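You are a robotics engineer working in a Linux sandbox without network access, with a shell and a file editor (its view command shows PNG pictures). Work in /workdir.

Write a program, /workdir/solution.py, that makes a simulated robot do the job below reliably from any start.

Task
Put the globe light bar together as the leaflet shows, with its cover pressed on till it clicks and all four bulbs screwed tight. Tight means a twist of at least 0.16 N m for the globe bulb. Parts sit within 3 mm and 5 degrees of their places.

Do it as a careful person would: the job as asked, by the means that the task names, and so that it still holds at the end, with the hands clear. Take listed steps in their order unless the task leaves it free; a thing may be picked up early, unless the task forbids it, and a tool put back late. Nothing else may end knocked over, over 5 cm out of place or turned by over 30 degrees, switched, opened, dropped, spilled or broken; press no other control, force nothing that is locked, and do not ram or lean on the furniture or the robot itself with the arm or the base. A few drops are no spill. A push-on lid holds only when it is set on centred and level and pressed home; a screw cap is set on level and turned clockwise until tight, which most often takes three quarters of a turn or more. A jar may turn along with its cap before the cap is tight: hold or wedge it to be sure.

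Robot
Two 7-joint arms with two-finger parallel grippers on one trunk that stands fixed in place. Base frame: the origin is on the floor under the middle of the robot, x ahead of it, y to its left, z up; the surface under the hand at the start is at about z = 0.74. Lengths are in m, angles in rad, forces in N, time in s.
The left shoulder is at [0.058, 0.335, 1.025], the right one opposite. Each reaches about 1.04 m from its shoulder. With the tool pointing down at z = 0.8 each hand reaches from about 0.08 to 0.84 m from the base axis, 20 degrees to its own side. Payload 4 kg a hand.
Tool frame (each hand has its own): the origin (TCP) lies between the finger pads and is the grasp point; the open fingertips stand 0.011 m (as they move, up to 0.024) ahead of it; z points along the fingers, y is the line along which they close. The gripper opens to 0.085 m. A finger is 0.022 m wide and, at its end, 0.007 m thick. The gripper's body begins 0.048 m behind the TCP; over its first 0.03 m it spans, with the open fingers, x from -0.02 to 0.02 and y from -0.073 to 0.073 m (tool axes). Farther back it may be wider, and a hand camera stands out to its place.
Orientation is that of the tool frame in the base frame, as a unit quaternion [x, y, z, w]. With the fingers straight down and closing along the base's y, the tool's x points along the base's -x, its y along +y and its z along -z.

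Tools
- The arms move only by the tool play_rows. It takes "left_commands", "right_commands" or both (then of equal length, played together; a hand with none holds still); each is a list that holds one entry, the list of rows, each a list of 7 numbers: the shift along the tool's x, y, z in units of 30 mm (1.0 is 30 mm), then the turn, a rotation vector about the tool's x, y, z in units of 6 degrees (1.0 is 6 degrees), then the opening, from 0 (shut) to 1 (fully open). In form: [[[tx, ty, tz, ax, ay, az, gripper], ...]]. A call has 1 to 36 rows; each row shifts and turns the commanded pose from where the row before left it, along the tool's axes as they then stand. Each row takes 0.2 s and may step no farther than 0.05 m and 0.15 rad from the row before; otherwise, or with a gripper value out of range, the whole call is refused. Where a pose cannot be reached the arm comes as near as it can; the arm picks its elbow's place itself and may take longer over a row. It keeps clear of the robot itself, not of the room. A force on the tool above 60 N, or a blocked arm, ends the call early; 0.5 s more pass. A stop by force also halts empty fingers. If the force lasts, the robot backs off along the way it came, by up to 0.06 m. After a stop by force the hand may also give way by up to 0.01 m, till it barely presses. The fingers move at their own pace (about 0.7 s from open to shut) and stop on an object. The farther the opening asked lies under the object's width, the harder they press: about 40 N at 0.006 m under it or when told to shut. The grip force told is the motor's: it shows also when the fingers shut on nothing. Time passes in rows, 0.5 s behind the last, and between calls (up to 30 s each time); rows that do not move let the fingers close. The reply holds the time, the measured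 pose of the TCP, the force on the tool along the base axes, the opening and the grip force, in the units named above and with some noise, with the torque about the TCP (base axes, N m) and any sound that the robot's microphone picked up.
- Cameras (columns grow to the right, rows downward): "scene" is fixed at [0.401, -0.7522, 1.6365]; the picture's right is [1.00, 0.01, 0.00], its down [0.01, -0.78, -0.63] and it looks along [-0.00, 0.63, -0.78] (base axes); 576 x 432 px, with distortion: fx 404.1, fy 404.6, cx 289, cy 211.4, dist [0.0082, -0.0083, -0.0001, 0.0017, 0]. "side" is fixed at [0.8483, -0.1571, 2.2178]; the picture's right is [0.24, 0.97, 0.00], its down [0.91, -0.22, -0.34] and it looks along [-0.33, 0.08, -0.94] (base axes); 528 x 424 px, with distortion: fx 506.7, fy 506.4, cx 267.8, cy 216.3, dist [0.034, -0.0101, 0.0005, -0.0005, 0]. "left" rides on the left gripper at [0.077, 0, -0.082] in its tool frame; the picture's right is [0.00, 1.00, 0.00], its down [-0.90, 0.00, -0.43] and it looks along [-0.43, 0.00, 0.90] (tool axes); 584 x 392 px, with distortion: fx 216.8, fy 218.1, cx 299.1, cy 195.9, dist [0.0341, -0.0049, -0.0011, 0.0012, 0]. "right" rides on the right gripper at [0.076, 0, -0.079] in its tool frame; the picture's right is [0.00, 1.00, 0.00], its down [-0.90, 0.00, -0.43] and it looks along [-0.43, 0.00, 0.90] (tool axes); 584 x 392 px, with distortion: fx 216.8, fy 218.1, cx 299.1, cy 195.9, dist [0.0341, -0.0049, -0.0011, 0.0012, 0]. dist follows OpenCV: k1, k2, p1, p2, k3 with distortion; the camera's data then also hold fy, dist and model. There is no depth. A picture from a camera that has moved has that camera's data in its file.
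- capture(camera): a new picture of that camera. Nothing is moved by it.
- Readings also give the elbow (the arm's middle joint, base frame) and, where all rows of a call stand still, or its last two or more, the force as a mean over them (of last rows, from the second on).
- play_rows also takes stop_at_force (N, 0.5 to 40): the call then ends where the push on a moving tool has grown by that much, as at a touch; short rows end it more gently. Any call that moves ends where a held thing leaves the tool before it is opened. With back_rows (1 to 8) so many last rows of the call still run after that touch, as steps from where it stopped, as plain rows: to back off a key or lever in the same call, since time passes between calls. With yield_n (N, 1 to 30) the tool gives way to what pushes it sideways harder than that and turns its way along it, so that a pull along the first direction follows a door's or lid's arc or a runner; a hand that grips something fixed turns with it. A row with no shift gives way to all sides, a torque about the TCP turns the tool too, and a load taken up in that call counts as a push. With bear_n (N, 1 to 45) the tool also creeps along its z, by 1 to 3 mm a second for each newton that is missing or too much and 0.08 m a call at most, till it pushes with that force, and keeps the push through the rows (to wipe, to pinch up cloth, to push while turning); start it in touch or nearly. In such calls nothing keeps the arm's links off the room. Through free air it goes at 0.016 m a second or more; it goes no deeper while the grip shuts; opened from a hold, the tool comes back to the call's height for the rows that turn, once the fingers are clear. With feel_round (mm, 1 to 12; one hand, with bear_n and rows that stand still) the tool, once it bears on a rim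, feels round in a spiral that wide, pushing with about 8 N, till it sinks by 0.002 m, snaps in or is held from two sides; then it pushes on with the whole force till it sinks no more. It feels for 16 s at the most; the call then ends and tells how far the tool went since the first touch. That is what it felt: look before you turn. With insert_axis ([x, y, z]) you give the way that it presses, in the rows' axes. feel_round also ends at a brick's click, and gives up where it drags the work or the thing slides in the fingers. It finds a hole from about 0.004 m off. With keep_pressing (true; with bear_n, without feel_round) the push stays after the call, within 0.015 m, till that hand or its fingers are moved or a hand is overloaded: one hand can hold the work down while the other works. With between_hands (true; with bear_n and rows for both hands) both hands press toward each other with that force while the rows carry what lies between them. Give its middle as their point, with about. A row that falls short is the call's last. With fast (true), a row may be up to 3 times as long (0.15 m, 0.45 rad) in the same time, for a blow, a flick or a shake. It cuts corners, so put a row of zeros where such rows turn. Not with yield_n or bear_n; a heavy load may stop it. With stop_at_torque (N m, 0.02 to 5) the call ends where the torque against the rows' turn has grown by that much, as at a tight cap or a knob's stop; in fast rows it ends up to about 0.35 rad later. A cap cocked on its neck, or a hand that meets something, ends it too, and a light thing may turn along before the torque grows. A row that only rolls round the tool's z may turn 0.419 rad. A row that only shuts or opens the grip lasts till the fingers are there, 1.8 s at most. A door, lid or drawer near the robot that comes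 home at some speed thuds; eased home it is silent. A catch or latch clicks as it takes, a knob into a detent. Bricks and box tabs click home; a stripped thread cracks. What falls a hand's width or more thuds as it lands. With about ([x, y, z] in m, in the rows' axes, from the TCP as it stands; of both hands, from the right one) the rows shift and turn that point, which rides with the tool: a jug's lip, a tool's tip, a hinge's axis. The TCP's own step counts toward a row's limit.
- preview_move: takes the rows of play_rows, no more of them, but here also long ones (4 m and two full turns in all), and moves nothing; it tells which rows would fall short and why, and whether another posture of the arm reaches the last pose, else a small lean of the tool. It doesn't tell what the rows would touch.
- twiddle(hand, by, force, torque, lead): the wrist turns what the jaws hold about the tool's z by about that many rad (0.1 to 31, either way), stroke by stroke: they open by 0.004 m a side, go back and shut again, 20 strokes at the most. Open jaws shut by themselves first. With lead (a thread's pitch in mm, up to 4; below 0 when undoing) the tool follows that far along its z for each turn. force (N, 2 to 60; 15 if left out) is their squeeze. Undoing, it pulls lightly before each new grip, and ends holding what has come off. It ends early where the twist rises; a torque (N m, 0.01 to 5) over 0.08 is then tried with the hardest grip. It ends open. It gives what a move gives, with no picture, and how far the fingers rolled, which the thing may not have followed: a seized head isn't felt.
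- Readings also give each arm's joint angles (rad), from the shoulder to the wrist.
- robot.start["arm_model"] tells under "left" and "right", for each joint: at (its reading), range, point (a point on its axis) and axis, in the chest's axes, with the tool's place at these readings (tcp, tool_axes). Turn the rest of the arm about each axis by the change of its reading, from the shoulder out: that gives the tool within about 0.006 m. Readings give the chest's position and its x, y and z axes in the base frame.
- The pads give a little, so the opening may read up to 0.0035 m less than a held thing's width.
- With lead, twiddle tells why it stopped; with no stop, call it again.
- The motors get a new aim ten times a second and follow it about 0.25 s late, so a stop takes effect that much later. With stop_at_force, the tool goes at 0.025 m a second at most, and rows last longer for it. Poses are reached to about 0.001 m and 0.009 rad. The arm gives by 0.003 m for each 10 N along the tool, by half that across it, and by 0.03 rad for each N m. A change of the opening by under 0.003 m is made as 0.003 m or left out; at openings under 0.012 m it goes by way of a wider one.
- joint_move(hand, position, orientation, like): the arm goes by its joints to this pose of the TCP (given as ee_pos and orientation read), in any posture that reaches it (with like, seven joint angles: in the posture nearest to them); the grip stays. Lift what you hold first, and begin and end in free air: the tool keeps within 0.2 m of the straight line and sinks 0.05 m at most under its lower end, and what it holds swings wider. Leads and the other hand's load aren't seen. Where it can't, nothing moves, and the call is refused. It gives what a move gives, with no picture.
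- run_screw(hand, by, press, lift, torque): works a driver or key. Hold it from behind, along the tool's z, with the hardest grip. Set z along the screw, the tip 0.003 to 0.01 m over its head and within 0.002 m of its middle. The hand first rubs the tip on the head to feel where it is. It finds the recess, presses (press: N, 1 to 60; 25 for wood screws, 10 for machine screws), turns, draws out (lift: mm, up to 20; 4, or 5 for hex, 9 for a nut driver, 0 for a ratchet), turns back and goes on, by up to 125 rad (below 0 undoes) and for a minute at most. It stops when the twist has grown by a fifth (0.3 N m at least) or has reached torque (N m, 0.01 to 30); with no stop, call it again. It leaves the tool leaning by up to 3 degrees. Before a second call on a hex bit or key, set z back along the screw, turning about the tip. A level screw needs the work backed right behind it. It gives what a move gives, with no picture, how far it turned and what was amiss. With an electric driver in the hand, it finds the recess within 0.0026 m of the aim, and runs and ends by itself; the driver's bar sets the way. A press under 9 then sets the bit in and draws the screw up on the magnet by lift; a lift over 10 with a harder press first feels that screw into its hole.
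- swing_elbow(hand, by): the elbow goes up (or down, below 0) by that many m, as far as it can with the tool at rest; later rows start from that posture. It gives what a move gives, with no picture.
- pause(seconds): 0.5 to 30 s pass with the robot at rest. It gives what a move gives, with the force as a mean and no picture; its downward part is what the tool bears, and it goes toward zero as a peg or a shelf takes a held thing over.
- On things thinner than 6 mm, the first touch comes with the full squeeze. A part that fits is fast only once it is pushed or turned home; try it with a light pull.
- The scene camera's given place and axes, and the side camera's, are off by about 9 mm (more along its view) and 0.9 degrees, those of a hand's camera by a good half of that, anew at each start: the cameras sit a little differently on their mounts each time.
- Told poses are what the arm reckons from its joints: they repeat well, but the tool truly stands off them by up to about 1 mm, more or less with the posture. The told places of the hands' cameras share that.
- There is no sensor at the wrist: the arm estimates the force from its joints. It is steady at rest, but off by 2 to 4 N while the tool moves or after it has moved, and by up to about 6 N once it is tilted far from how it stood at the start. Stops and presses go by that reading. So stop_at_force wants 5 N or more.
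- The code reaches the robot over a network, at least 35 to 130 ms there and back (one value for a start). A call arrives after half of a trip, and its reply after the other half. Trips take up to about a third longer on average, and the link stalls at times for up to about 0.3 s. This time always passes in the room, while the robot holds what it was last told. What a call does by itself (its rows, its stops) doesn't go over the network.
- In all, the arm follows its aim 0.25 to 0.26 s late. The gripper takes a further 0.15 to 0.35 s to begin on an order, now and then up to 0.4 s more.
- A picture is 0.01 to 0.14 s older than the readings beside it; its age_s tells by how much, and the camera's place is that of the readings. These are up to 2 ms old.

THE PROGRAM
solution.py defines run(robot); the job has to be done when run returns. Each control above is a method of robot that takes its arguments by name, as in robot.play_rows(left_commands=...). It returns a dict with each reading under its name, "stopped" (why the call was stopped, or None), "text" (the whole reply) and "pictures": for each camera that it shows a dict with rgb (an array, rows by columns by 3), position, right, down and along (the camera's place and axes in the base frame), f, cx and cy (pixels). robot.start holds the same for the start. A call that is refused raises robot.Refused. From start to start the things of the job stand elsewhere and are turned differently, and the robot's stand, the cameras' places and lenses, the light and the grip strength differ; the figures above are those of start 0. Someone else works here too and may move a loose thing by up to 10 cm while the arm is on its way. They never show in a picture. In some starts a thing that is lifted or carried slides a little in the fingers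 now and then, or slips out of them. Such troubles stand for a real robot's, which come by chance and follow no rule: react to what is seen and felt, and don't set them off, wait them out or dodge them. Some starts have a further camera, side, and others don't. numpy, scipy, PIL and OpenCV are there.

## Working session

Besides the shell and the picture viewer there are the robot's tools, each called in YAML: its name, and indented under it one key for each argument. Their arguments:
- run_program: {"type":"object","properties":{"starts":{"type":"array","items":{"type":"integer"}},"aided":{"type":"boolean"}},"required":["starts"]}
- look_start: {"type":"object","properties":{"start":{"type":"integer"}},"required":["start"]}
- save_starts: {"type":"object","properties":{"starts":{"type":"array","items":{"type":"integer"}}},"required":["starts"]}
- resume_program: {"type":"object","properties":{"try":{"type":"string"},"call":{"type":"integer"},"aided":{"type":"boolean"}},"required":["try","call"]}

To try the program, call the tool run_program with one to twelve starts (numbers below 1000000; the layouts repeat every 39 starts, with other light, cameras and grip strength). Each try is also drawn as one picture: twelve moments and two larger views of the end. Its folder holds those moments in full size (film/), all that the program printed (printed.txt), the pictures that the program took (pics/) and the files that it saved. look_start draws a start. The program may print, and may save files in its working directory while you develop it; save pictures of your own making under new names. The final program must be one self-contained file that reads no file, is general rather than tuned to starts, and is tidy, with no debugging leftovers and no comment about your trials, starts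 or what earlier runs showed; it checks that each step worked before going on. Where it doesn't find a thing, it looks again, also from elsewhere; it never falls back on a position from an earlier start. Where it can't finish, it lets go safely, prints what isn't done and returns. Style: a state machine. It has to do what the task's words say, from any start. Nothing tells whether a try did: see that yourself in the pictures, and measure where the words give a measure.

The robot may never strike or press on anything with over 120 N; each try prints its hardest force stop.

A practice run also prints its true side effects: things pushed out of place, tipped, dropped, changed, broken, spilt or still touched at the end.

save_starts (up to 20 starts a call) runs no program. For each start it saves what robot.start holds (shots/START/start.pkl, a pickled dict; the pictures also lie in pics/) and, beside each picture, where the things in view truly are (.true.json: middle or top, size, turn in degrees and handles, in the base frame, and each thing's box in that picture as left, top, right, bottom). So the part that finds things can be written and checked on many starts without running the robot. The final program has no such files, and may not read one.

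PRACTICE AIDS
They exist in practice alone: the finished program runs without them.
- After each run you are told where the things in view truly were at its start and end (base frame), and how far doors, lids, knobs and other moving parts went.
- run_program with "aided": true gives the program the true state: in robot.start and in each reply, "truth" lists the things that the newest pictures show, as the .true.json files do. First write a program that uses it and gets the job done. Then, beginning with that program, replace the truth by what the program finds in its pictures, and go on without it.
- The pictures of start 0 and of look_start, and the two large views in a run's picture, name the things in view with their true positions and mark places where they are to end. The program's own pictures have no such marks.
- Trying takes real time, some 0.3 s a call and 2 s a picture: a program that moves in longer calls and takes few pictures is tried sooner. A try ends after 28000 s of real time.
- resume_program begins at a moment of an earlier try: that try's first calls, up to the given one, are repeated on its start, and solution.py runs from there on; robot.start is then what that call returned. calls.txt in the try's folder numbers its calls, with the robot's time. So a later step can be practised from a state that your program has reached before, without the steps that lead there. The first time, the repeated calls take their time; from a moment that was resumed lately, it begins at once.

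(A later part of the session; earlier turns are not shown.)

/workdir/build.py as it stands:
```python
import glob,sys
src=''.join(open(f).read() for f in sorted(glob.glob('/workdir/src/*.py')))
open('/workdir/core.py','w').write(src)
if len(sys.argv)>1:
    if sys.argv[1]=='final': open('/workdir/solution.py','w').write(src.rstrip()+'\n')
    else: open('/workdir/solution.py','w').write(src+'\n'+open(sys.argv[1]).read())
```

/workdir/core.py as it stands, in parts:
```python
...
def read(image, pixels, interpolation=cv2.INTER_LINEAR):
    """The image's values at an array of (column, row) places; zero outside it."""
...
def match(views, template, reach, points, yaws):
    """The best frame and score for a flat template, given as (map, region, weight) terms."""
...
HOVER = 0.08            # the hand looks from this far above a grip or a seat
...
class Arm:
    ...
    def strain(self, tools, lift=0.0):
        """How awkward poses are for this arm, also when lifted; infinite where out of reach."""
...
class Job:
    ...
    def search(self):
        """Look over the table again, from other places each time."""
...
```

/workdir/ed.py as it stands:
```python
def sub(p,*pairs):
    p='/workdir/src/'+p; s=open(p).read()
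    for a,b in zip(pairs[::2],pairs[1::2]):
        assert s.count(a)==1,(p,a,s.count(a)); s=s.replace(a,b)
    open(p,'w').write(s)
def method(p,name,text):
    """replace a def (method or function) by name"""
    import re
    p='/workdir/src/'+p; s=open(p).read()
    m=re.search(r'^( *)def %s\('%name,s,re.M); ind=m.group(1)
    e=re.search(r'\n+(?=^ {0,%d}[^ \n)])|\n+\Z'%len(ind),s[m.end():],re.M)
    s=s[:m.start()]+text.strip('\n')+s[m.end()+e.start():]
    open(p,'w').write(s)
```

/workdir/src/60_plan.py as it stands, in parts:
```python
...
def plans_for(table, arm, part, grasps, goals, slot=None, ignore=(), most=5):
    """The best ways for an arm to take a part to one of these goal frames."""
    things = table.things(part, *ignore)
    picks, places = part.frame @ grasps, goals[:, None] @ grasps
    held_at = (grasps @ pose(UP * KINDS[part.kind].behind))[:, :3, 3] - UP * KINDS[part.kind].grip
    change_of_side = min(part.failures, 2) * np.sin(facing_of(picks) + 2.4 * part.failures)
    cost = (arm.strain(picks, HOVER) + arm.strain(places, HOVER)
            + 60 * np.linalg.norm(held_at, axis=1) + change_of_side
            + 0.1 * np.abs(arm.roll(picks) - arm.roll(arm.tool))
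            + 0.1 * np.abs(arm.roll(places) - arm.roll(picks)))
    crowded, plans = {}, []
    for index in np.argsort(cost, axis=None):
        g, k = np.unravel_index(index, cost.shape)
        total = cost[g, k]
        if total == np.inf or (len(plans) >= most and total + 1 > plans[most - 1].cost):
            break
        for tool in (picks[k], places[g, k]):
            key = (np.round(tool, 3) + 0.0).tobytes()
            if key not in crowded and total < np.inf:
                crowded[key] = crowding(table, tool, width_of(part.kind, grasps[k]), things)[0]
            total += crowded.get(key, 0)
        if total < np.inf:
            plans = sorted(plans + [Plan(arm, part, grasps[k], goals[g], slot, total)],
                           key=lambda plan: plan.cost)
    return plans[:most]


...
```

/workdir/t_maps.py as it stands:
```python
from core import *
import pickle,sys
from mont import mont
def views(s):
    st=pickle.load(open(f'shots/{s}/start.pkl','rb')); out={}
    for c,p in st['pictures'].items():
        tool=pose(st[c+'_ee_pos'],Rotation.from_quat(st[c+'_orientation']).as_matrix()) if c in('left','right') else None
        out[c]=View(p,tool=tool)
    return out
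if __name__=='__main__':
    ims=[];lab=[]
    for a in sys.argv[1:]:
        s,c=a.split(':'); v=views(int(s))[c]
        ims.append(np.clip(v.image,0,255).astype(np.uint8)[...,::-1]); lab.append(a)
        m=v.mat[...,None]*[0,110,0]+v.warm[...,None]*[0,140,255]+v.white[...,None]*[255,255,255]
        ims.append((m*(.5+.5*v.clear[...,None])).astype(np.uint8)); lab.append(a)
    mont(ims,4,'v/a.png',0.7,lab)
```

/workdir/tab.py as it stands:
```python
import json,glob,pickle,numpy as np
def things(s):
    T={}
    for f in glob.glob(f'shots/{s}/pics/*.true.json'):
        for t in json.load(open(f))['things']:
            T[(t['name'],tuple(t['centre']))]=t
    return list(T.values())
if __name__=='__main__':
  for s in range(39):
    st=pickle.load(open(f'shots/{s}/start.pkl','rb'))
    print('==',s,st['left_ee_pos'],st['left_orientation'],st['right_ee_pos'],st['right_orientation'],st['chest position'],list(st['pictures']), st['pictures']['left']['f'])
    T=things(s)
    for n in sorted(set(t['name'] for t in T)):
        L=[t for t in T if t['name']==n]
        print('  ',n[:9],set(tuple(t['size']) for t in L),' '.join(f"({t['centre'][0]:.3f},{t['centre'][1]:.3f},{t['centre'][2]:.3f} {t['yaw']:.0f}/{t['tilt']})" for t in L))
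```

run_program:
  starts: [109,202,239,257,230,254,246,200,240,112,113,114]
  aided: false

```text
start 109: the program ran to its end; ended at 956 s after 374 calls; force stops 0; side effects: none; picture: runs/033_start109/film.png
truly, at the start (base frame, m): porcelain lampholder middle [0.486, 0.449, 0.762], turned -42.0 degrees; brass sleeve middle [0.409, 0.24, 0.753], turned 102.0 degrees; porcelain lampholder middle [0.352, 0.27, 0.762], turned -94.0 degrees; brass sleeve middle [0.335, 0.457, 0.753], turned 57.0 degrees; porcelain lampholder middle [0.319, -0.01, 0.762], turned -169.0 degrees; brass sleeve middle [0.475, -0.208, 0.753], turned 12.0 degrees; porcelain lampholder middle [0.328, -0.206, 0.762], turned 178.0 degrees; brass sleeve middle [0.326, -0.287, 0.753], turned -25.0 degrees; chrome cover middle [0.398, -0.015, 0.75], turned -91.0 degrees; globe bulb middle [0.456, 0.131, 0.785], turned -142.0 degrees; globe bulb middle [0.679, 0.452, 0.76], turned 179.0 degrees; globe bulb middle [0.603, -0.048, 0.76], turned -82.0 degrees; globe bulb middle [0.532, -0.418, 0.76], turned 117.0 degrees; light bar leaflet middle [0.8, 0.078, 0.873], turned -101.0 degrees
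truly, at the end (base frame, m): porcelain lampholder middle [0.488, 0.002, 0.766], turned -89.0 degrees; brass sleeve middle [0.488, 0.192, 0.776], turned 100.0 degrees; porcelain lampholder middle [0.488, 0.193, 0.766], turned -90.0 degrees; brass sleeve middle [0.488, 0.097, 0.776], turned -2.0 degrees; porcelain lampholder middle [0.488, 0.097, 0.766], turned -180.0 degrees; brass sleeve middle [0.488, 0.002, 0.776], turned 27.0 degrees; porcelain lampholder middle [0.488, -0.093, 0.766], turned 179.0 degrees; brass sleeve middle [0.488, -0.093, 0.776], turned -7.0 degrees; chrome cover middle [0.488, 0.05, 0.753], turned -90.0 degrees; globe bulb middle [0.488, 0.193, 0.807], turned 38.0 degrees; globe bulb middle [0.488, 0.097, 0.807], turned 61.0 degrees; globe bulb middle [0.488, 0.002, 0.807], turned -49.0 degrees; globe bulb middle [0.488, -0.093, 0.807], turned 159.0 degrees
Done.

start 202: the program ran to its end; ended at 1054 s after 409 calls; force stops 0; side effects: none; picture: runs/033_start202/film.png
truly, at the start (base frame, m): porcelain lampholder middle [0.798, 0.385, 0.762], turned 85.0 degrees; brass sleeve middle [0.772, 0.167, 0.753], turned -164.0 degrees; porcelain lampholder middle [0.531, 0.368, 0.762], turned 27.0 degrees; brass sleeve middle [0.519, 0.213, 0.753], turned -130.0 degrees; porcelain lampholder middle [0.823, -0.412, 0.762], turned 156.0 degrees; brass sleeve middle [0.595, -0.107, 0.753], turned 176.0 degrees; porcelain lampholder middle [0.714, -0.163, 0.762], turned -83.0 degrees; brass sleeve middle [0.866, -0.334, 0.753], turned 111.0 degrees; chrome cover middle [0.49, -0.02, 0.75], turned -103.0 degrees; globe bulb middle [0.681, 0.094, 0.766], turned 51.0 degrees; globe bulb middle [0.598, 0.34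, 0.76], turned 118.0 degrees; globe bulb middle [0.725, -0.098, 0.76], turned -20.0 degrees; globe bulb middle [0.518, -0.409, 0.76], turned 144.0 degrees
truly, at the end (base frame, m): porcelain lampholder middle [0.638, 0.047, 0.766], turned 90.0 degrees; brass sleeve middle [0.637, 0.048, 0.776], turned -179.0 degrees; brass sleeve middle [0.638, 0.142, 0.776], turned -130.0 degrees; porcelain lampholder middle [0.638, -0.048, 0.766], turned -179.0 degrees; brass sleeve middle [0.638, -0.143, 0.776], turned 175.0 degrees; porcelain lampholder middle [0.638, -0.143, 0.766], turned -90.0 degrees; brass sleeve middle [0.638, -0.048, 0.776], turned 133.0 degrees; chrome cover middle [0.638, 0.0, 0.753], turned -90.0 degrees; globe bulb middle [0.638, 0.047, 0.807], turned 41.0 degrees; globe bulb middle [0.638, 0.142, 0.807], turned 103.0 degrees; globe bulb middle [0.638, -0.048, 0.807], turned -64.0 degrees; globe bulb middle [0.638, -0.143, 0.807], turned 158.0 degrees
carry: stopped in row 4 (right hand): the held thing left the tool; the commanded pose is now the measured one
Done.

start 239: the program ran to its end; ended at 999 s after 396 calls; force stops 0; side effects: none; picture: runs/033_start239/film.png
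truly, at the start (base frame, m): porcelain lampholder middle [0.549, 0.293, 0.762], turned -54.0 degrees; brass sleeve middle [0.493, 0.145, 0.753], turned -71.0 degrees; porcelain lampholder middle [0.522, 0.405, 0.762], turned -103.0 degrees; brass sleeve middle [0.619, 0.25, 0.753], turned -80.0 degrees; porcelain lampholder middle [0.503, 0.036, 0.762], turned 90.0 degrees; brass sleeve middle [0.483, -0.108, 0.753], turned -42.0 degrees; porcelain lampholder middle [0.764, -0.152, 0.762], turned 7.0 degrees; brass sleeve middle [0.792, -0.078, 0.753], turned -137.0 degrees; chrome cover middle [0.568, 0.0, 0.75], turned -90.0 degrees; globe bulb middle [0.645, 0.079, 0.766], turned 125.0 degrees; globe bulb middle [0.782, 0.074, 0.76], turned -64.0 degrees; globe bulb middle [0.796, -0.222, 0.76], turned 175.0 degrees; globe bulb middle [0.665, -0.23, 0.76], turned -66.0 degrees
truly, at the end (base frame, m): porcelain lampholder middle [0.688, 0.047, 0.766], turned -90.0 degrees; brass sleeve middle [0.688, 0.143, 0.776], turned -71.0 degrees; porcelain lampholder middle [0.688, 0.142, 0.766], turned -91.0 degrees; brass sleeve middle [0.688, 0.048, 0.776], turned -95.0 degrees; porcelain lampholder middle [0.688, -0.048, 0.766], turned 90.0 degrees; brass sleeve middle [0.688, -0.047, 0.776], turned -117.0 degrees; porcelain lampholder middle [0.688, -0.143, 0.766], turned -1.0 degrees; brass sleeve middle [0.688, -0.142, 0.776], turned -151.0 degrees; chrome cover middle [0.689, 0.0, 0.753], turned -90.0 degrees; globe bulb middle [0.688, 0.047, 0.807], turned 132.0 degrees; globe bulb middle [0.688, 0.142, 0.807], turned -114.0 degrees; globe bulb middle [0.688, -0.048, 0.807], turned 169.0 degrees; globe bulb middle [0.688, -0.143, 0.807], turned -125.0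 degrees
Done.

start 257: the program ran to its end; ended at 968 s after 383 calls; force stops 0; side effects: none; picture: runs/033_start257/film.png
truly, at the start (base frame, m): porcelain lampholder middle [0.373, 0.369, 0.762], turned -72.0 degrees; brass sleeve middle [0.627, 0.217, 0.753], turned -153.0 degrees; porcelain lampholder middle [0.531, 0.342, 0.762], turned 179.0 degrees; brass sleeve middle [0.537, 0.405, 0.753], turned -138.0 degrees; porcelain lampholder middle [0.728, -0.344, 0.762], turned -167.0 degrees; brass sleeve middle [0.383, -0.186, 0.753], turned -125.0 degrees; porcelain lampholder middle [0.731, -0.212, 0.762], turned 77.0 degrees; brass sleeve middle [0.63, -0.139, 0.753], turned -91.0 degrees; chrome cover middle [0.379, 0.046, 0.75], turned -89.0 degrees; globe bulb middle [0.452, 0.282, 0.76], turned -5.0 degrees; globe bulb middle [0.434, 0.477, 0.76], turned -143.0 degrees; globe bulb middle [0.602, 0.011, 0.76], turned 61.0 degrees; globe bulb middle [0.489, -0.214, 0.76], turned 173.0 degrees; light bar leaflet middle [0.82, 0.162, 0.873], turned -106.0 degrees
truly, at the end (base frame, m): porcelain lampholder middle [0.538, 0.192, 0.766], turned -90.0 degrees; brass sleeve middle [0.538, 0.098, 0.776], turned -169.0 degrees; porcelain lampholder middle [0.538, 0.097, 0.766], turned -179.0 degrees; brass sleeve middle [0.538, 0.193, 0.776], turned -166.0 degrees; porcelain lampholder middle [0.538, 0.002, 0.766], turned -90.0 degrees; brass sleeve middle [0.538, -0.092, 0.776], turned -125.0 degrees; porcelain lampholder middle [0.538, -0.093, 0.766], turned 90.0 degrees; brass sleeve middle [0.538, 0.003, 0.776], turned -75.0 degrees; chrome cover middle [0.538, 0.05, 0.753], turned -90.0 degrees; globe bulb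 middle [0.538, 0.192, 0.807], turned 70.0 degrees; globe bulb middle [0.538, 0.097, 0.807], turned -173.0 degrees; globe bulb middle [0.538, 0.002, 0.807], turned 85.0 degrees; globe bulb middle [0.538, -0.093, 0.807], turned 174.0 degrees
Done.

start 230: the program ran to its end; ended at 975 s after 381 calls; force stops 0; side effects: none; picture: runs/033_start230/film.png
truly, at the start (base frame, m): porcelain lampholder middle [0.422, 0.445, 0.762], turned -128.0 degrees; brass sleeve middle [0.743, 0.111, 0.753], turned -94.0 degrees; porcelain lampholder middle [0.426, 0.52, 0.762], turned -148.0 degrees; brass sleeve middle [0.37, 0.183, 0.753], turned 43.0 degrees; porcelain lampholder middle [0.593, -0.238, 0.762], turned -5.0 degrees; brass sleeve middle [0.667, 0.149, 0.753], turned 87.0 degrees; porcelain lampholder middle [0.686, 0.011, 0.762], turned 55.0 degrees; brass sleeve middle [0.514, -0.269, 0.753], turned 127.0 degrees; chrome cover middle [0.462, 0.1, 0.75], turned -90.0 degrees; globe bulb middle [0.473, 0.364, 0.76], turned 65.0 degrees; globe bulb middle [0.77, 0.505, 0.76], turned -175.0 degrees; globe bulb middle [0.688, -0.111, 0.761], turned -132.0 degrees; globe bulb middle [0.677, -0.325, 0.767], turned -87.0 degrees
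truly, at the end (base frame, m): porcelain lampholder middle [0.588, 0.242, 0.766], turned -180.0 degrees; brass sleeve middle [0.588, 0.053, 0.776], turned -94.0 degrees; porcelain lampholder middle [0.588, 0.147, 0.766], turned -179.0 degrees; brass sleeve middle [0.588, 0.243, 0.776], turned 58.0 degrees; porcelain lampholder middle [0.588, -0.043, 0.766], turned 0.0 degrees; brass sleeve middle [0.587, 0.147, 0.776], turned 87.0 degrees; porcelain lampholder middle [0.588, 0.052, 0.766], turned 89.0 degrees; brass sleeve middle [0.588, -0.042, 0.776], turned 142.0 degrees; chrome cover middle [0.588, 0.1, 0.753], turned -90.0 degrees; globe bulb middle [0.588, 0.242, 0.807], turned 95.0 degrees; globe bulb middle [0.588, 0.052, 0.807], turned 49.0 degrees; globe bulb middle [0.588, 0.147, 0.807], turned -142.0 degrees; globe bulb middle [0.588, -0.043, 0.807], turned -178.0 degrees
Done.

start 254: the program ran to its end; ended at 1019 s after 402 calls; force stops 0; side effects: none; picture: runs/033_start254/film.png
truly, at the start (base frame, m): porcelain lampholder middle [0.524, 0.28, 0.762], turned -68.0 degrees; brass sleeve middle [0.592, 0.39, 0.753], turned -100.0 degrees; porcelain lampholder middle [0.903, 0.312, 0.762], turned 138.0 degrees; brass sleeve middle [0.755, 0.214, 0.753], turned 1.0 degrees; porcelain lampholder middle [0.715, -0.408, 0.762], turned 168.0 degrees; brass sleeve middle [0.575, -0.377, 0.753], turned 71.0 degrees; porcelain lampholder middle [0.537, 0.007, 0.762], turned 61.0 degrees; brass sleeve middle [0.644, -0.292, 0.753], turned -10.0 degrees; chrome cover middle [0.613, 0.078, 0.75], turned -88.0 degrees; globe bulb middle [0.746, 0.537, 0.76], turned -30.0 degrees; globe bulb middle [0.764, 0.149, 0.76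], turned 60.0 degrees; globe bulb middle [0.561, -0.293, 0.76], turned -38.0 degrees; globe bulb middle [0.73, 0.019, 0.766], turned 25.0 degrees
truly, at the end (base frame, m): porcelain lampholder middle [0.688, 0.192, 0.766], turned -91.0 degrees; brass sleeve middle [0.688, 0.192, 0.776], turned -134.0 degrees; porcelain lampholder middle [0.688, 0.002, 0.766], turned 90.0 degrees; brass sleeve middle [0.688, 0.097, 0.776], turned -13.0 degrees; porcelain lampholder middle [0.688, -0.093, 0.766], turned 178.0 degrees; brass sleeve middle [0.688, -0.093, 0.776], turned 87.0 degrees; porcelain lampholder middle [0.688, 0.097, 0.766], turned 89.0 degrees; brass sleeve middle [0.688, 0.003, 0.776], turned 20.0 degrees; chrome cover middle [0.688, 0.05, 0.753], turned 90.0 degrees; globe bulb middle [0.688, 0.002, 0.807], turned -163.0 degrees; globe bulb middle [0.688, 0.097, 0.807], turned 79.0 degrees; globe bulb middle [0.688, -0.093, 0.807], turned -83.0 degrees; globe bulb middle [0.688, 0.192, 0.807], turned -78.0 degrees
carry: stopped in row 5 (left hand): the held thing left the tool; the commanded pose is now the measured one
carry: stopped in row 4 (left hand): the held thing left the tool; the commanded pose is now the measured one
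Done.

start 246: the program ran to its end; ended at 1029 s after 410 calls; force stops 0; side effects: none; picture: runs/033_start246/film.png
truly, at the start (base frame, m): porcelain lampholder middle [0.456, 0.118, 0.762], turned -64.0 degrees; brass sleeve middle [0.591, 0.175, 0.753], turned 28.0 degrees; porcelain lampholder middle [0.552, 0.378, 0.762], turned -17.0 degrees; brass sleeve middle [0.723, 0.114, 0.753], turned -28.0 degrees; porcelain lampholder middle [0.622, -0.18, 0.762], turned 92.0 degrees; brass sleeve middle [0.814, -0.102, 0.753], turned -27.0 degrees; porcelain lampholder middle [0.565, -0.203, 0.762], turned -68.0 degrees; brass sleeve middle [0.468, -0.127, 0.753], turned -107.0 degrees; chrome cover middle [0.518, 0.1, 0.75], turned -90.0 degrees; globe bulb middle [0.55, 0.509, 0.76], turned 106.0 degrees; globe bulb middle [0.618, 0.365, 0.76], turned 5.0 degrees; globe bulb middle [0.595, -0.35, 0.76], turned -35.0 degrees; globe bulb middle [0.704, -0.136, 0.767], turned 75.0 degrees
truly, at the end (base frame, m): porcelain lampholder middle [0.638, 0.242, 0.766], turned -1.0 degrees; brass sleeve middle [0.638, 0.242, 0.776], turned 43.0 degrees; porcelain lampholder middle [0.638, 0.147, 0.766], turned 1.0 degrees; brass sleeve middle [0.638, 0.053, 0.776], turned -43.0 degrees; porcelain lampholder middle [0.638, -0.043, 0.766], turned 88.0 degrees; brass sleeve middle [0.638, -0.042, 0.776], turned -11.0 degrees; porcelain lampholder middle [0.638, 0.052, 0.766], turned -89.0 degrees; brass sleeve middle [0.638, 0.147, 0.776], turned -76.0 degrees; chrome cover middle [0.638, 0.1, 0.753], turned -90.0 degrees; globe bulb middle [0.638, 0.147, 0.807], turned 107.0 degrees; globe bulb middle [0.638, 0.242, 0.807], turned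 -15.0 degrees; globe bulb middle [0.638, -0.043, 0.807], turned -68.0 degrees; globe bulb middle [0.638, 0.052, 0.807], turned -173.0 degrees
carry: stopped in row 4 (right hand): the held thing left the tool; the commanded pose is now the measured one
Done.

start 200: the program ran to its end; ended at 1023 s after 408 calls; force stops 0; side effects: none; picture: runs/033_start200/film.png
truly, at the start (base frame, m): porcelain lampholder middle [0.549, 0.293, 0.762], turned -54.0 degrees; brass sleeve middle [0.493, 0.145, 0.753], turned -71.0 degrees; porcelain lampholder middle [0.522, 0.405, 0.762], turned -103.0 degrees; brass sleeve middle [0.619, 0.25, 0.753], turned -80.0 degrees; porcelain lampholder middle [0.503, 0.036, 0.762], turned 90.0 degrees; brass sleeve middle [0.483, -0.108, 0.753], turned -42.0 degrees; porcelain lampholder middle [0.764, -0.152, 0.762], turned 7.0 degrees; brass sleeve middle [0.792, -0.078, 0.753], turned -137.0 degrees; chrome cover middle [0.568, 0.0, 0.75], turned -90.0 degrees; globe bulb middle [0.645, 0.079, 0.766], turned 125.0 degrees; globe bulb middle [0.782, 0.074, 0.76], turned -64.0 degrees; globe bulb middle [0.796, -0.222, 0.76], turned 175.0 degrees; globe bulb middle [0.665, -0.23, 0.76], turned -66.0 degrees
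truly, at the end (base frame, m): brass sleeve middle [0.688, 0.142, 0.776], turned -71.0 degrees; porcelain lampholder middle [0.688, 0.142, 0.766], turned -89.0 degrees; brass sleeve middle [0.688, 0.047, 0.776], turned -95.0 degrees; porcelain lampholder middle [0.688, -0.048, 0.766], turned 90.0 degrees; brass sleeve middle [0.688, -0.143, 0.776], turned -57.0 degrees; porcelain lampholder middle [0.688, -0.143, 0.766], turned -1.0 degrees; brass sleeve middle [0.688, -0.048, 0.776], turned -136.0 degrees; chrome cover middle [0.688, 0.0, 0.753], turned -90.0 degrees; globe bulb middle [0.688, 0.142, 0.807], turned 132.0 degrees; globe bulb middle [0.688, 0.047, 0.807], turned -144.0 degrees; globe bulb middle [0.688, -0.048, 0.807], turned 139.0 degrees; globe bulb middle [0.688, -0.143, 0.807], turned -126.0 degrees
Done.

start 240: the program ran to its end; ended at 1013 s after 384 calls; force stops 0; side effects: none; picture: runs/033_start240/film.png
truly, at the start (base frame, m): porcelain lampholder middle [0.571, 0.167, 0.762], turned -2.0 degrees; brass sleeve middle [0.445, 0.392, 0.753], turned 98.0 degrees; porcelain lampholder middle [0.334, 0.276, 0.762], turned 128.0 degrees; brass sleeve middle [0.331, 0.447, 0.753], turned -178.0 degrees; porcelain lampholder middle [0.445, -0.227, 0.762], turned -14.0 degrees; brass sleeve middle [0.457, -0.432, 0.753], turned -141.0 degrees; porcelain lampholder middle [0.665, -0.413, 0.762], turned -126.0 degrees; brass sleeve middle [0.405, -0.047, 0.753], turned -15.0 degrees; chrome cover middle [0.333, 0.048, 0.75], turned -89.0 degrees; globe bulb middle [0.527, 0.276, 0.76], turned -122.0 degrees; globe bulb middle [0.4, 0.181, 0.76], turned 116.0 degrees; globe bulb middle [0.591, 0.019, 0.76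], turned -158.0 degrees; globe bulb middle [0.631, -0.248, 0.76], turned 85.0 degrees; light bar leaflet middle [0.778, 0.002, 0.873], turned -92.0 degrees
truly, at the end (base frame, m): porcelain lampholder middle [0.488, 0.097, 0.766], turned 0.0 degrees; brass sleeve middle [0.488, 0.098, 0.776], turned 60.0 degrees; porcelain lampholder middle [0.488, 0.192, 0.766], turned 179.0 degrees; brass sleeve middle [0.488, 0.193, 0.776], turned 136.0 degrees; porcelain lampholder middle [0.488, -0.093, 0.766], turned 0.0 degrees; brass sleeve middle [0.488, -0.093, 0.776], turned -97.0 degrees; porcelain lampholder middle [0.488, 0.002, 0.766], turned -91.0 degrees; brass sleeve middle [0.488, 0.002, 0.776], turned 1.0 degrees; chrome cover middle [0.488, 0.05, 0.753], turned -90.0 degrees; globe bulb middle [0.488, 0.002, 0.807], turned 153.0 degrees; globe bulb middle [0.488, 0.192, 0.807], turned -157.0 degrees; globe bulb middle [0.488, 0.097, 0.807], turned -172.0 degrees; globe bulb middle [0.488, -0.093, 0.807], turned 110.0 degrees
Done.

start 112: the program ran to its end; ended at 985 s after 378 calls; force stops 0; side effects: none; picture: runs/033_start112/film.png
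truly, at the start (base frame, m): porcelain lampholder middle [0.568, 0.412, 0.762], turned 25.0 degrees; brass sleeve middle [0.755, 0.347, 0.753], turned 111.0 degrees; porcelain lampholder middle [0.672, 0.13, 0.762], turned 176.0 degrees; brass sleeve middle [0.718, 0.246, 0.753], turned -56.0 degrees; porcelain lampholder middle [0.391, -0.177, 0.762], turned 30.0 degrees; brass sleeve middle [0.435, -0.249, 0.753], turned -19.0 degrees; porcelain lampholder middle [0.672, 0.033, 0.762], turned 1.0 degrees; brass sleeve middle [0.68, -0.028, 0.753], turned -50.0 degrees; chrome cover middle [0.488, -0.011, 0.75], turned -99.0 degrees; globe bulb middle [0.748, 0.397, 0.76], turned 157.0 degrees; globe bulb middle [0.458, 0.311, 0.76], turned 45.0 degrees; globe bulb middle [0.798, -0.327, 0.76], turned 55.0 degrees; globe bulb middle [0.544, -0.347, 0.76], turned -58.0 degrees
truly, at the end (base frame, m): porcelain lampholder middle [0.588, 0.242, 0.766], turned 1.0 degrees; brass sleeve middle [0.588, 0.148, 0.776], turned 92.0 degrees; porcelain lampholder middle [0.588, 0.147, 0.766], turned -179.0 degrees; brass sleeve middle [0.588, 0.243, 0.776], turned -56.0 degrees; porcelain lampholder middle [0.588, -0.043, 0.766], turned 2.0 degrees; brass sleeve middle [0.588, -0.043, 0.776], turned -4.0 degrees; porcelain lampholder middle [0.588, 0.052, 0.766], turned 2.0 degrees; brass sleeve middle [0.588, 0.053, 0.776], turned -32.0 degrees; chrome cover middle [0.588, 0.1, 0.753], turned -90.0 degrees; globe bulb middle [0.588, 0.147, 0.807], turned 65.0 degrees; globe bulb middle [0.588, 0.242, 0.807], turned 78.0 degrees; globe bulb middle [0.588, 0.052, 0.807], turned 145.0 degrees; globe bulb middle [0.588, -0.043, 0.807], turned -71.0 degrees
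Done.

start 113: the program ran to its end; ended at 983 s after 384 calls; force stops 0; side effects: none; picture: runs/033_start113/film.png
truly, at the start (base frame, m): porcelain lampholder middle [0.422, 0.445, 0.762], turned -128.0 degrees; brass sleeve middle [0.743, 0.111, 0.753], turned -94.0 degrees; porcelain lampholder middle [0.426, 0.52, 0.762], turned -148.0 degrees; brass sleeve middle [0.37, 0.183, 0.753], turned 43.0 degrees; porcelain lampholder middle [0.593, -0.238, 0.762], turned -5.0 degrees; brass sleeve middle [0.667, 0.149, 0.753], turned 87.0 degrees; porcelain lampholder middle [0.686, 0.011, 0.762], turned 55.0 degrees; brass sleeve middle [0.514, -0.269, 0.753], turned 127.0 degrees; chrome cover middle [0.462, 0.1, 0.75], turned -90.0 degrees; globe bulb middle [0.473, 0.364, 0.76], turned 65.0 degrees; globe bulb middle [0.77, 0.505, 0.76], turned -175.0 degrees; globe bulb middle [0.688, -0.111, 0.761], turned -132.0 degrees; globe bulb middle [0.677, -0.325, 0.767], turned -87.0 degrees
truly, at the end (base frame, m): porcelain lampholder middle [0.588, 0.242, 0.766], turned -180.0 degrees; brass sleeve middle [0.588, 0.053, 0.776], turned -94.0 degrees; porcelain lampholder middle [0.588, 0.147, 0.766], turned 178.0 degrees; brass sleeve middle [0.588, 0.242, 0.776], turned 58.0 degrees; porcelain lampholder middle [0.588, -0.043, 0.766], turned -1.0 degrees; brass sleeve middle [0.588, 0.147, 0.776], turned 87.0 degrees; porcelain lampholder middle [0.588, 0.052, 0.766], turned 89.0 degrees; brass sleeve middle [0.588, -0.043, 0.776], turned 141.0 degrees; chrome cover middle [0.588, 0.1, 0.753], turned -90.0 degrees; globe bulb middle [0.588, 0.242, 0.807], turned 94.0 degrees; globe bulb middle [0.588, 0.052, 0.807],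 turned -131.0 degrees; globe bulb middle [0.588, 0.147, 0.807], turned -144.0 degrees; globe bulb middle [0.588, -0.043, 0.807], turned -179.0 degrees
Done.

start 114: the program ran to its end; ended at 781 s after 444 calls; force stops 0; side effects: lb sleeve3 on the floor; picture: runs/033_start114/film.png
truly, at the start (base frame, m): porcelain lampholder middle [0.506, 0.457, 0.762], turned 129.0 degrees; brass sleeve middle [0.577, 0.365, 0.753], turned 78.0 degrees; porcelain lampholder middle [0.498, 0.517, 0.762], turned 107.0 degrees; brass sleeve middle [0.711, 0.259, 0.753], turned 160.0 degrees; porcelain lampholder middle [0.781, -0.265, 0.762], turned 105.0 degrees; brass sleeve middle [0.469, -0.23, 0.753], turned -161.0 degrees; porcelain lampholder middle [0.545, -0.335, 0.762], turned -149.0 degrees; brass sleeve middle [0.397, -0.121, 0.753], turned -47.0 degrees; chrome cover middle [0.489, 0.03, 0.75], turned -82.0 degrees; globe bulb middle [0.63, 0.033, 0.767], turned 10.0 degrees; globe bulb middle [0.678, 0.165, 0.76], turned -27.0 degrees; globe bulb middle [0.598, -0.281, 0.76], turned 112.0 degrees; globe bulb middle [0.477, -0.372, 0.76], turned 0.0 degrees
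truly, at the end (base frame, m): porcelain lampholder middle [0.588, 0.192, 0.766], turned 90.0 degrees; brass sleeve middle [0.588, 0.192, 0.776], turned 63.0 degrees; porcelain lampholder middle [0.588, 0.097, 0.766], turned 90.0 degrees; brass sleeve middle [0.588, 0.096, 0.776], turned 145.0 degrees; porcelain lampholder middle [0.588, 0.003, 0.766], turned 89.0 degrees; brass sleeve middle [0.589, -0.092, 0.776], turned -163.0 degrees; porcelain lampholder middle [0.588, -0.092, 0.766], turned -90.0 degrees; brass sleeve middle [0.78, 0.188, 0.013], turned 164.0 degrees; chrome cover middle [0.588, 0.05, 0.753], turned -90.0 degrees; globe bulb middle [0.467, 0.291, 0.76], turned -84.0 degrees; globe bulb middle [0.678, 0.165, 0.76], turned -27.0 degrees; globe bulb middle [0.598, -0.281, 0.76], turned 112.0 degrees; globe bulb middle [0.477, -0.372, 0.76], turned 0.0 degrees
carry: stopped in row 8 (left hand): the held thing left the tool; the commanded pose is now the measured one
Not done: 1 sleeve(s) not mounted; 4 bulb(s) not mounted
```

View /workdir/runs/033_start114/film.png

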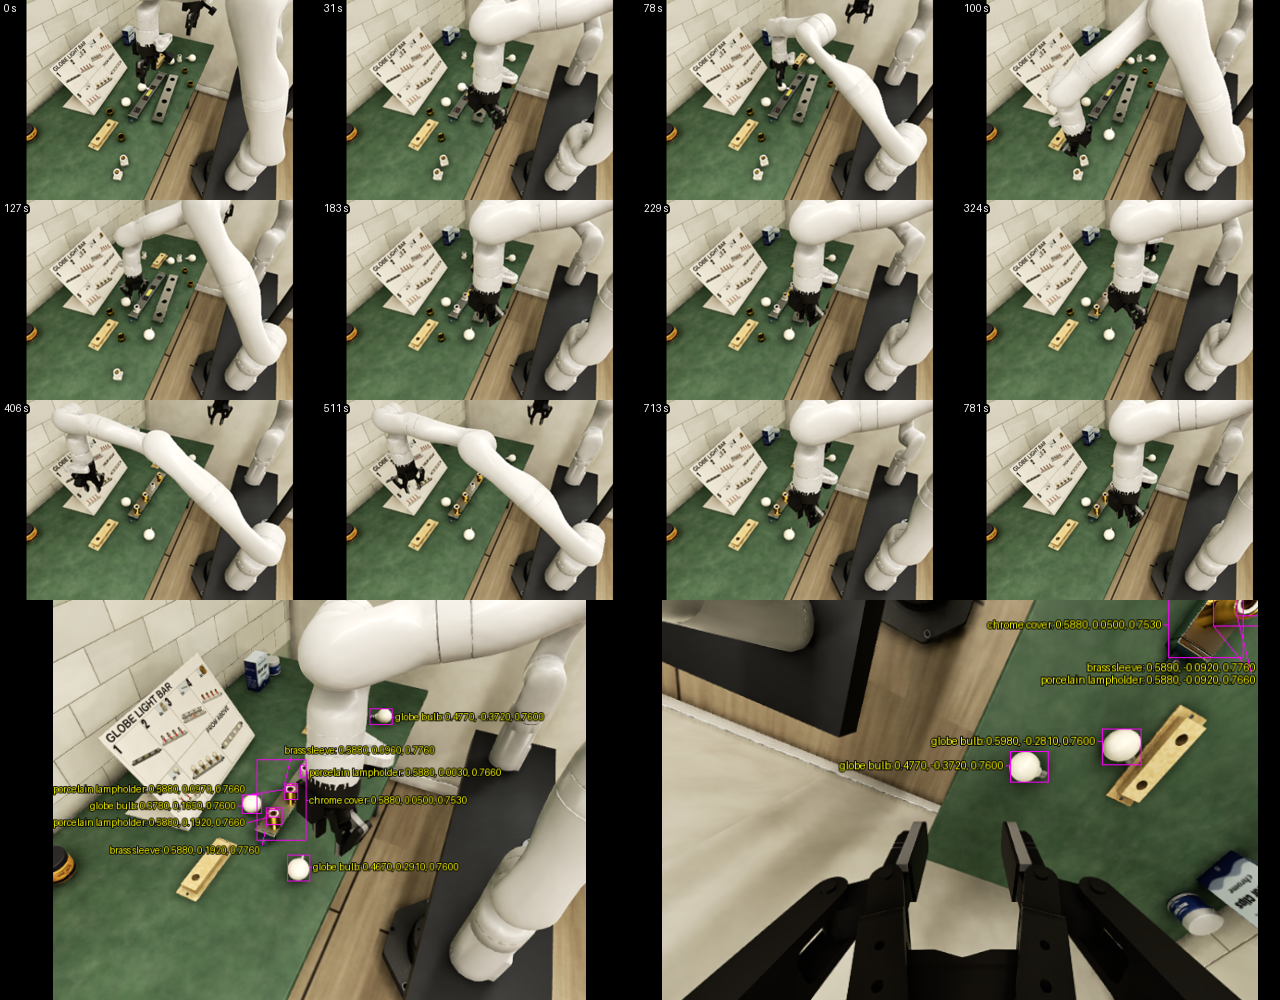

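```bash
cd /workdir; grep -h -B3 -A3 "held thing left" runs/0{15,16,17,18,19,23}_*/log.txt 2>/dev/null | grep -v "fit \|truth-est" | cut -c1-200 | grep -v "^--" | grep "left the\|== " | cut -c1-130 | head -40; python3 - <<'EOF'
import glob,re
for f in sorted(glob.glob('/workdir/runs/*/log.txt')):
    L=open(f).read().split('\n'); kind=None; prev=None
    for i,l in enumerate(L):
        if l.startswith('== reach'): kind=l.split()[5:8]; st=i
        if 'held thing left' in l:
            moves=[x for x in L[st:i+1] if re.match(r'\s+#\d+ [lr] ',x)]
            print(f.split('/')[3],kind,[' '.join(m.split()[2:4]+m.split()[5:8]) for m in moves[-3:]],re.search(r'row \d+',l).group())
EOF
```

```text
== carry #233 real 580
   #234 l play5 t357 1.5s 725.3 -163.5 829.5 f-45 t23 F [1.1, 2.9, 1.2] gap 26.4 J [0.443, 1.047, 0.054]   STOP:stopped in row 5 (
== recover #234 real 582
== look_round #235 real 584
== carry #128 real 341
   #129 r play4 t200 1.6s 764.5 -391.4 845.5 f19 t11 F [-0.2, -2.2, -0.2] gap 15.7 J [-0.117, 1.054, 0.499]   STOP:stopped in row 
== recover #129 real 342
== look_round #130 real 343
   #144 r play10 t235 3.7s 488.0 -141.8 875.0 f75 t0 F [0.4, -0.5, 0.6] gap 23.6 J [0.005, 0.89, 0.894]   STOP:stopped in row 10 (
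== recover #144 real 292
== look_round #145 real 293
== carry #110 real 224
   #111 l play4 t189 2.1s 853.9 150.1 845.4 f-11 t23 F [0.8, 1.1, 0.9] gap 16.1 J [0.019, 0.965, -0.047]   STOP:stopped in row 4 (
== recover #111 real 226
== look_round #112 real 227
016_start11 ['left', 'sleeve', '728.6'] ['play9 t354 726.1 -163.6 770.4', 'play1 t355 726.0 -163.5 770.4', 'play5 t357 725.3 -163.5 829.5'] row 5
016_start4 ['right', 'holder', '766.2'] ['play9 t196 764.4 -391.2 784.7', 'play1 t198 764.1 -390.9 785.4', 'play4 t200 764.5 -391.4 845.5'] row 4
020_start23 ['right', 'holder', '729.3'] ['play1 t177 728.9 -342.1 785.5', 'play4 t178 728.9 -342.6 845.2', 'play3 t179 729.6 -342.8 847.5'] row 1
022_start35 ['left', 'sleeve', '371.0'] ['play1 t395 371.1 182.7 772.5', 'play5 t397 371.1 182.8 832.4', 'play13 t400 504.0 219.6 875.0'] row 9
023_start39 ['right', 'sleeve', '474.7'] ['play1 t230 475.3 -284.9 772.7', 'play4 t232 475.5 -284.9 832.4', 'play10 t235 488.0 -141.8 875.0'] row 10
023_start49 ['left', 'holder', '857.3'] ['play9 t186 854.2 149.9 784.8', 'play1 t188 854.1 149.8 784.8', 'play4 t189 853.9 150.1 845.4'] row 4
```

```bash
cd /workdir && cat t_plan.py | head -60; for d in runs/033_start254; do cat $d/printed.txt; done; python3 - <<'EOF'
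import glob,re
n=t=0
for f in sorted(glob.glob('/workdir/runs/*/log.txt')):
    for l in open(f):
        if l.startswith('== reach') and ' cover ' in l:
            a,b=[float(x) for x in re.findall(r' y(-?[\d.]+)',l)]
            n+=1
            if abs((a-b+180)%360-180)>90: t+=1; print(f.split('/')[3],l[9:140].strip())
print(n,t)
EOF
```

```text
from t_maps import *
from tab import things
import time,sys
B=pickle.load(open('bars.pkl','rb'))
NAME={'holder':'lampholder','sleeve':'sleeve','bulb':'globe bulb','cover':'cover'}
BU=pickle.load(open('bulbs.pkl','rb'))
class R:
    class Refused(Exception): pass
rng=np.random.default_rng(1)
for s in map(int,sys.argv[1:]) if len(sys.argv)>1 else range(39):
    r=R(); r.start=pickle.load(open(f'shots/{s}/start.pkl','rb')); job=Job(r)
    F,K,L=B[s]; T=job.table=Table(F,L)
    for a in job.arms: a.mount=np.eye(4); a.tool=a.home
    if s==3: job.arms[1].mount=None
    for t in things(s):
        for k,n in NAME.items():
            if n in t['name']:
                c=np.array(t['centre']); y=np.radians(t['yaw'])
                if k=='bulb': f=min(BU[s],key=lambda f:np.linalg.norm(f[:3,3]-c))
                else: f=flat_pose(*c[:2],TABLE,y)
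                T.parts.append(Thing(k,f))
    for v in views(s).values(): T.map_mat(v)
    t0=time.time(); out=[]; n=len(T.parts)
    for it in range(30):
        kind=next((k for k in KINDS if T.open_slots(k) and T.loose(k)),None)
        if kind is None: break
        plan=None
        for plans in job.options(kind,[a for a in job.arms if a.mount is not None]):
            for p in plans:
                try:
                    route(T,p.arm,p.arm.tool,raised(p.pick,HOVER)); route(T,p.arm,raised(p.pick,HOVER),raised(p.place,HOVER),p); plan=p; break
                except Hindered: out.append('H')
            if plan: break
        if plan is None: out.append('STUCK '+kind+str([local(F,p.point)[:2].round(2).tolist() for p in T.loose(kind)])); break
        out.append(f"{plan.arm.side[0]}{plan.part.kind[0].upper()}{'*' if plan.slot is None else ''}{plan.cost:.0f}")
        plan.arm.tool=raised(plan.place,HOVER); job.arm=plan.arm; plan.part.frame=plan.goal; plan.part.slot=plan.slot
        if plan.part.kind=='bulb' and plan.slot is not None:
            plan.part.frame=raised(plan.goal,-.008); tl=np.array([aimed(plan.goal[:3,3]+UP*.007,-UP,f) for f in SPINS])
            if min(a.strain(tl).min() for a in job.arms)==np.inf: out.append('NOTWIST')
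        elif plan.part.kind=='bulb':
            plan.part.frame=bulb_frame(plan.goal[:3,3],-unit(plan.goal[:3,2]*(1,1,0))*.934-UP*.358)
        plan.part.failures+=.7
        for a in job.arms:
            if a is not plan.arm: a.tool=a.home
    print(s,n,'%.0fs'%(time.time()-t0),' '.join(out))
    if 'STUCK' in out[-1] and len(sys.argv)>1:
        part=T.loose(kind)[0]; print('  base dir in bar frame',(-part.frame[:3,2]@F[:3,:3]).round(2),'at',local(F,part.point).round(3),'leaf',local(L,part.point).round(3),'open',T.open_slots(kind),'inway',in_the_way(T,job.arms,part))
        for a in job.arms:
            P=part.frame@any_grasps_of(part); st=a.strain(P,HOVER); P=P[st<9]
            if not len(P): continue
            r=[T.hand_room([p],.056,T.things(part)) for p in P]; p=P[np.argmax(r)]
            print('  ',a.side,len(P),'best room %.1f'%(max(r)*1e3),'facing',np.degrees(facing_of(p)).round(),'z',p[:3,2].round(2),{t.kind+str(t.slot):round(1000*T.hand_room([p],.056,[t])) for t in T.things(part) if T.hand_room([p],.056,[t])<min(.003,T.hand_room([p],.056,[]))},'none %.1f'%(1e3*T.hand_room([p],.056,[])),can_take(T,a,part,T.things(part)))
carry: stopped in row 5 (left hand): the held thing left the tool; the commanded pose is now the measured one
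carry: stopped in row 4 (left hand): the held thing left the tool; the commanded pose is now the measured one
Done.
019_start20 #248 real 415 left cover 612.7 78.9 740.0 y92.1 t0.0 slot 0 cost 2.7 goal 688.5 50.1 742.0 y-90.0 t0.0
54 1
```

```bash
cd /workdir && python3 build.py && sed -i "s/{plan.cost:.0f}\")/{plan.cost:.0f}\"+'SWING'*int(plan.part.kind=='cover' and plan.goal[:3,0]@plan.part.frame[:3,0]<0))/" t_plan.py && (OMP_NUM_THREADS=1 timeout 280 python3 t_plan.py $(seq 0 19) > p_a1.txt 2>&1 & OMP_NUM_THREADS=1 timeout 280 python3 t_plan.py $(seq 20 38) > p_a2.txt 2>&1; wait) && python3 - <<'EOF'
from ed import sub
sub('60_plan.py','''    cost = (arm.strain(picks, HOVER) + arm.strain(places, HOVER)
''','''    long_swing = (part.kind == "cover") * (goals[:, None, :3, 0] @ part.frame[:3, 0] < 0)
    cost = (arm.strain(picks, HOVER) + arm.strain(places, HOVER) + 10 * long_swing
''')
EOF
python3 build.py && (OMP_NUM_THREADS=1 timeout 280 python3 t_plan.py $(seq 0 19) > p_b1.txt 2>&1 & OMP_NUM_THREADS=1 timeout 280 python3 t_plan.py $(seq 20 38) > p_b2.txt 2>&1; wait); cat p_a1.txt p_a2.txt | sed 's/ [0-9]*s / /' > pa.txt; cat p_b1.txt p_b2.txt | sed 's/ [0-9]*s / /' > pb.txt; wc -l pa.txt pb.txt; diff pa.txt pb.txt | cut -c1-200; grep -c SWING pa.txt pb.txt; grep "STUCK\|NOTWIST\|Error" pb.txt | cut -c1-200
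```

```text
  39 pa.txt
  39 pb.txt
  78 total
21c21
< 20 13 lB*2 lB*5 lH1 lH2 rH2 lH6 lC3SWING lS1 lS2 rS1 rS2 rB4 lB4 lB3 lB4
---
> 20 13 lB*2 lB*5 lH1 lH2 rH2 lH6 lC4 lS1 lS2 rS1 rS2 rB4 lB4 lB3 lB4
pa.txt:1
pb.txt:0
```

```bash
cd /workdir && python3 build.py final && python3 -c "import solution; print('ok')" && cp solution.py final_v3.py && awk 'length>100' solution.py | wc -l && python3 -m pyflakes solution.py 2>&1 | head -5
```

```text
ok
0
python3.13: No module named pyflakes
```

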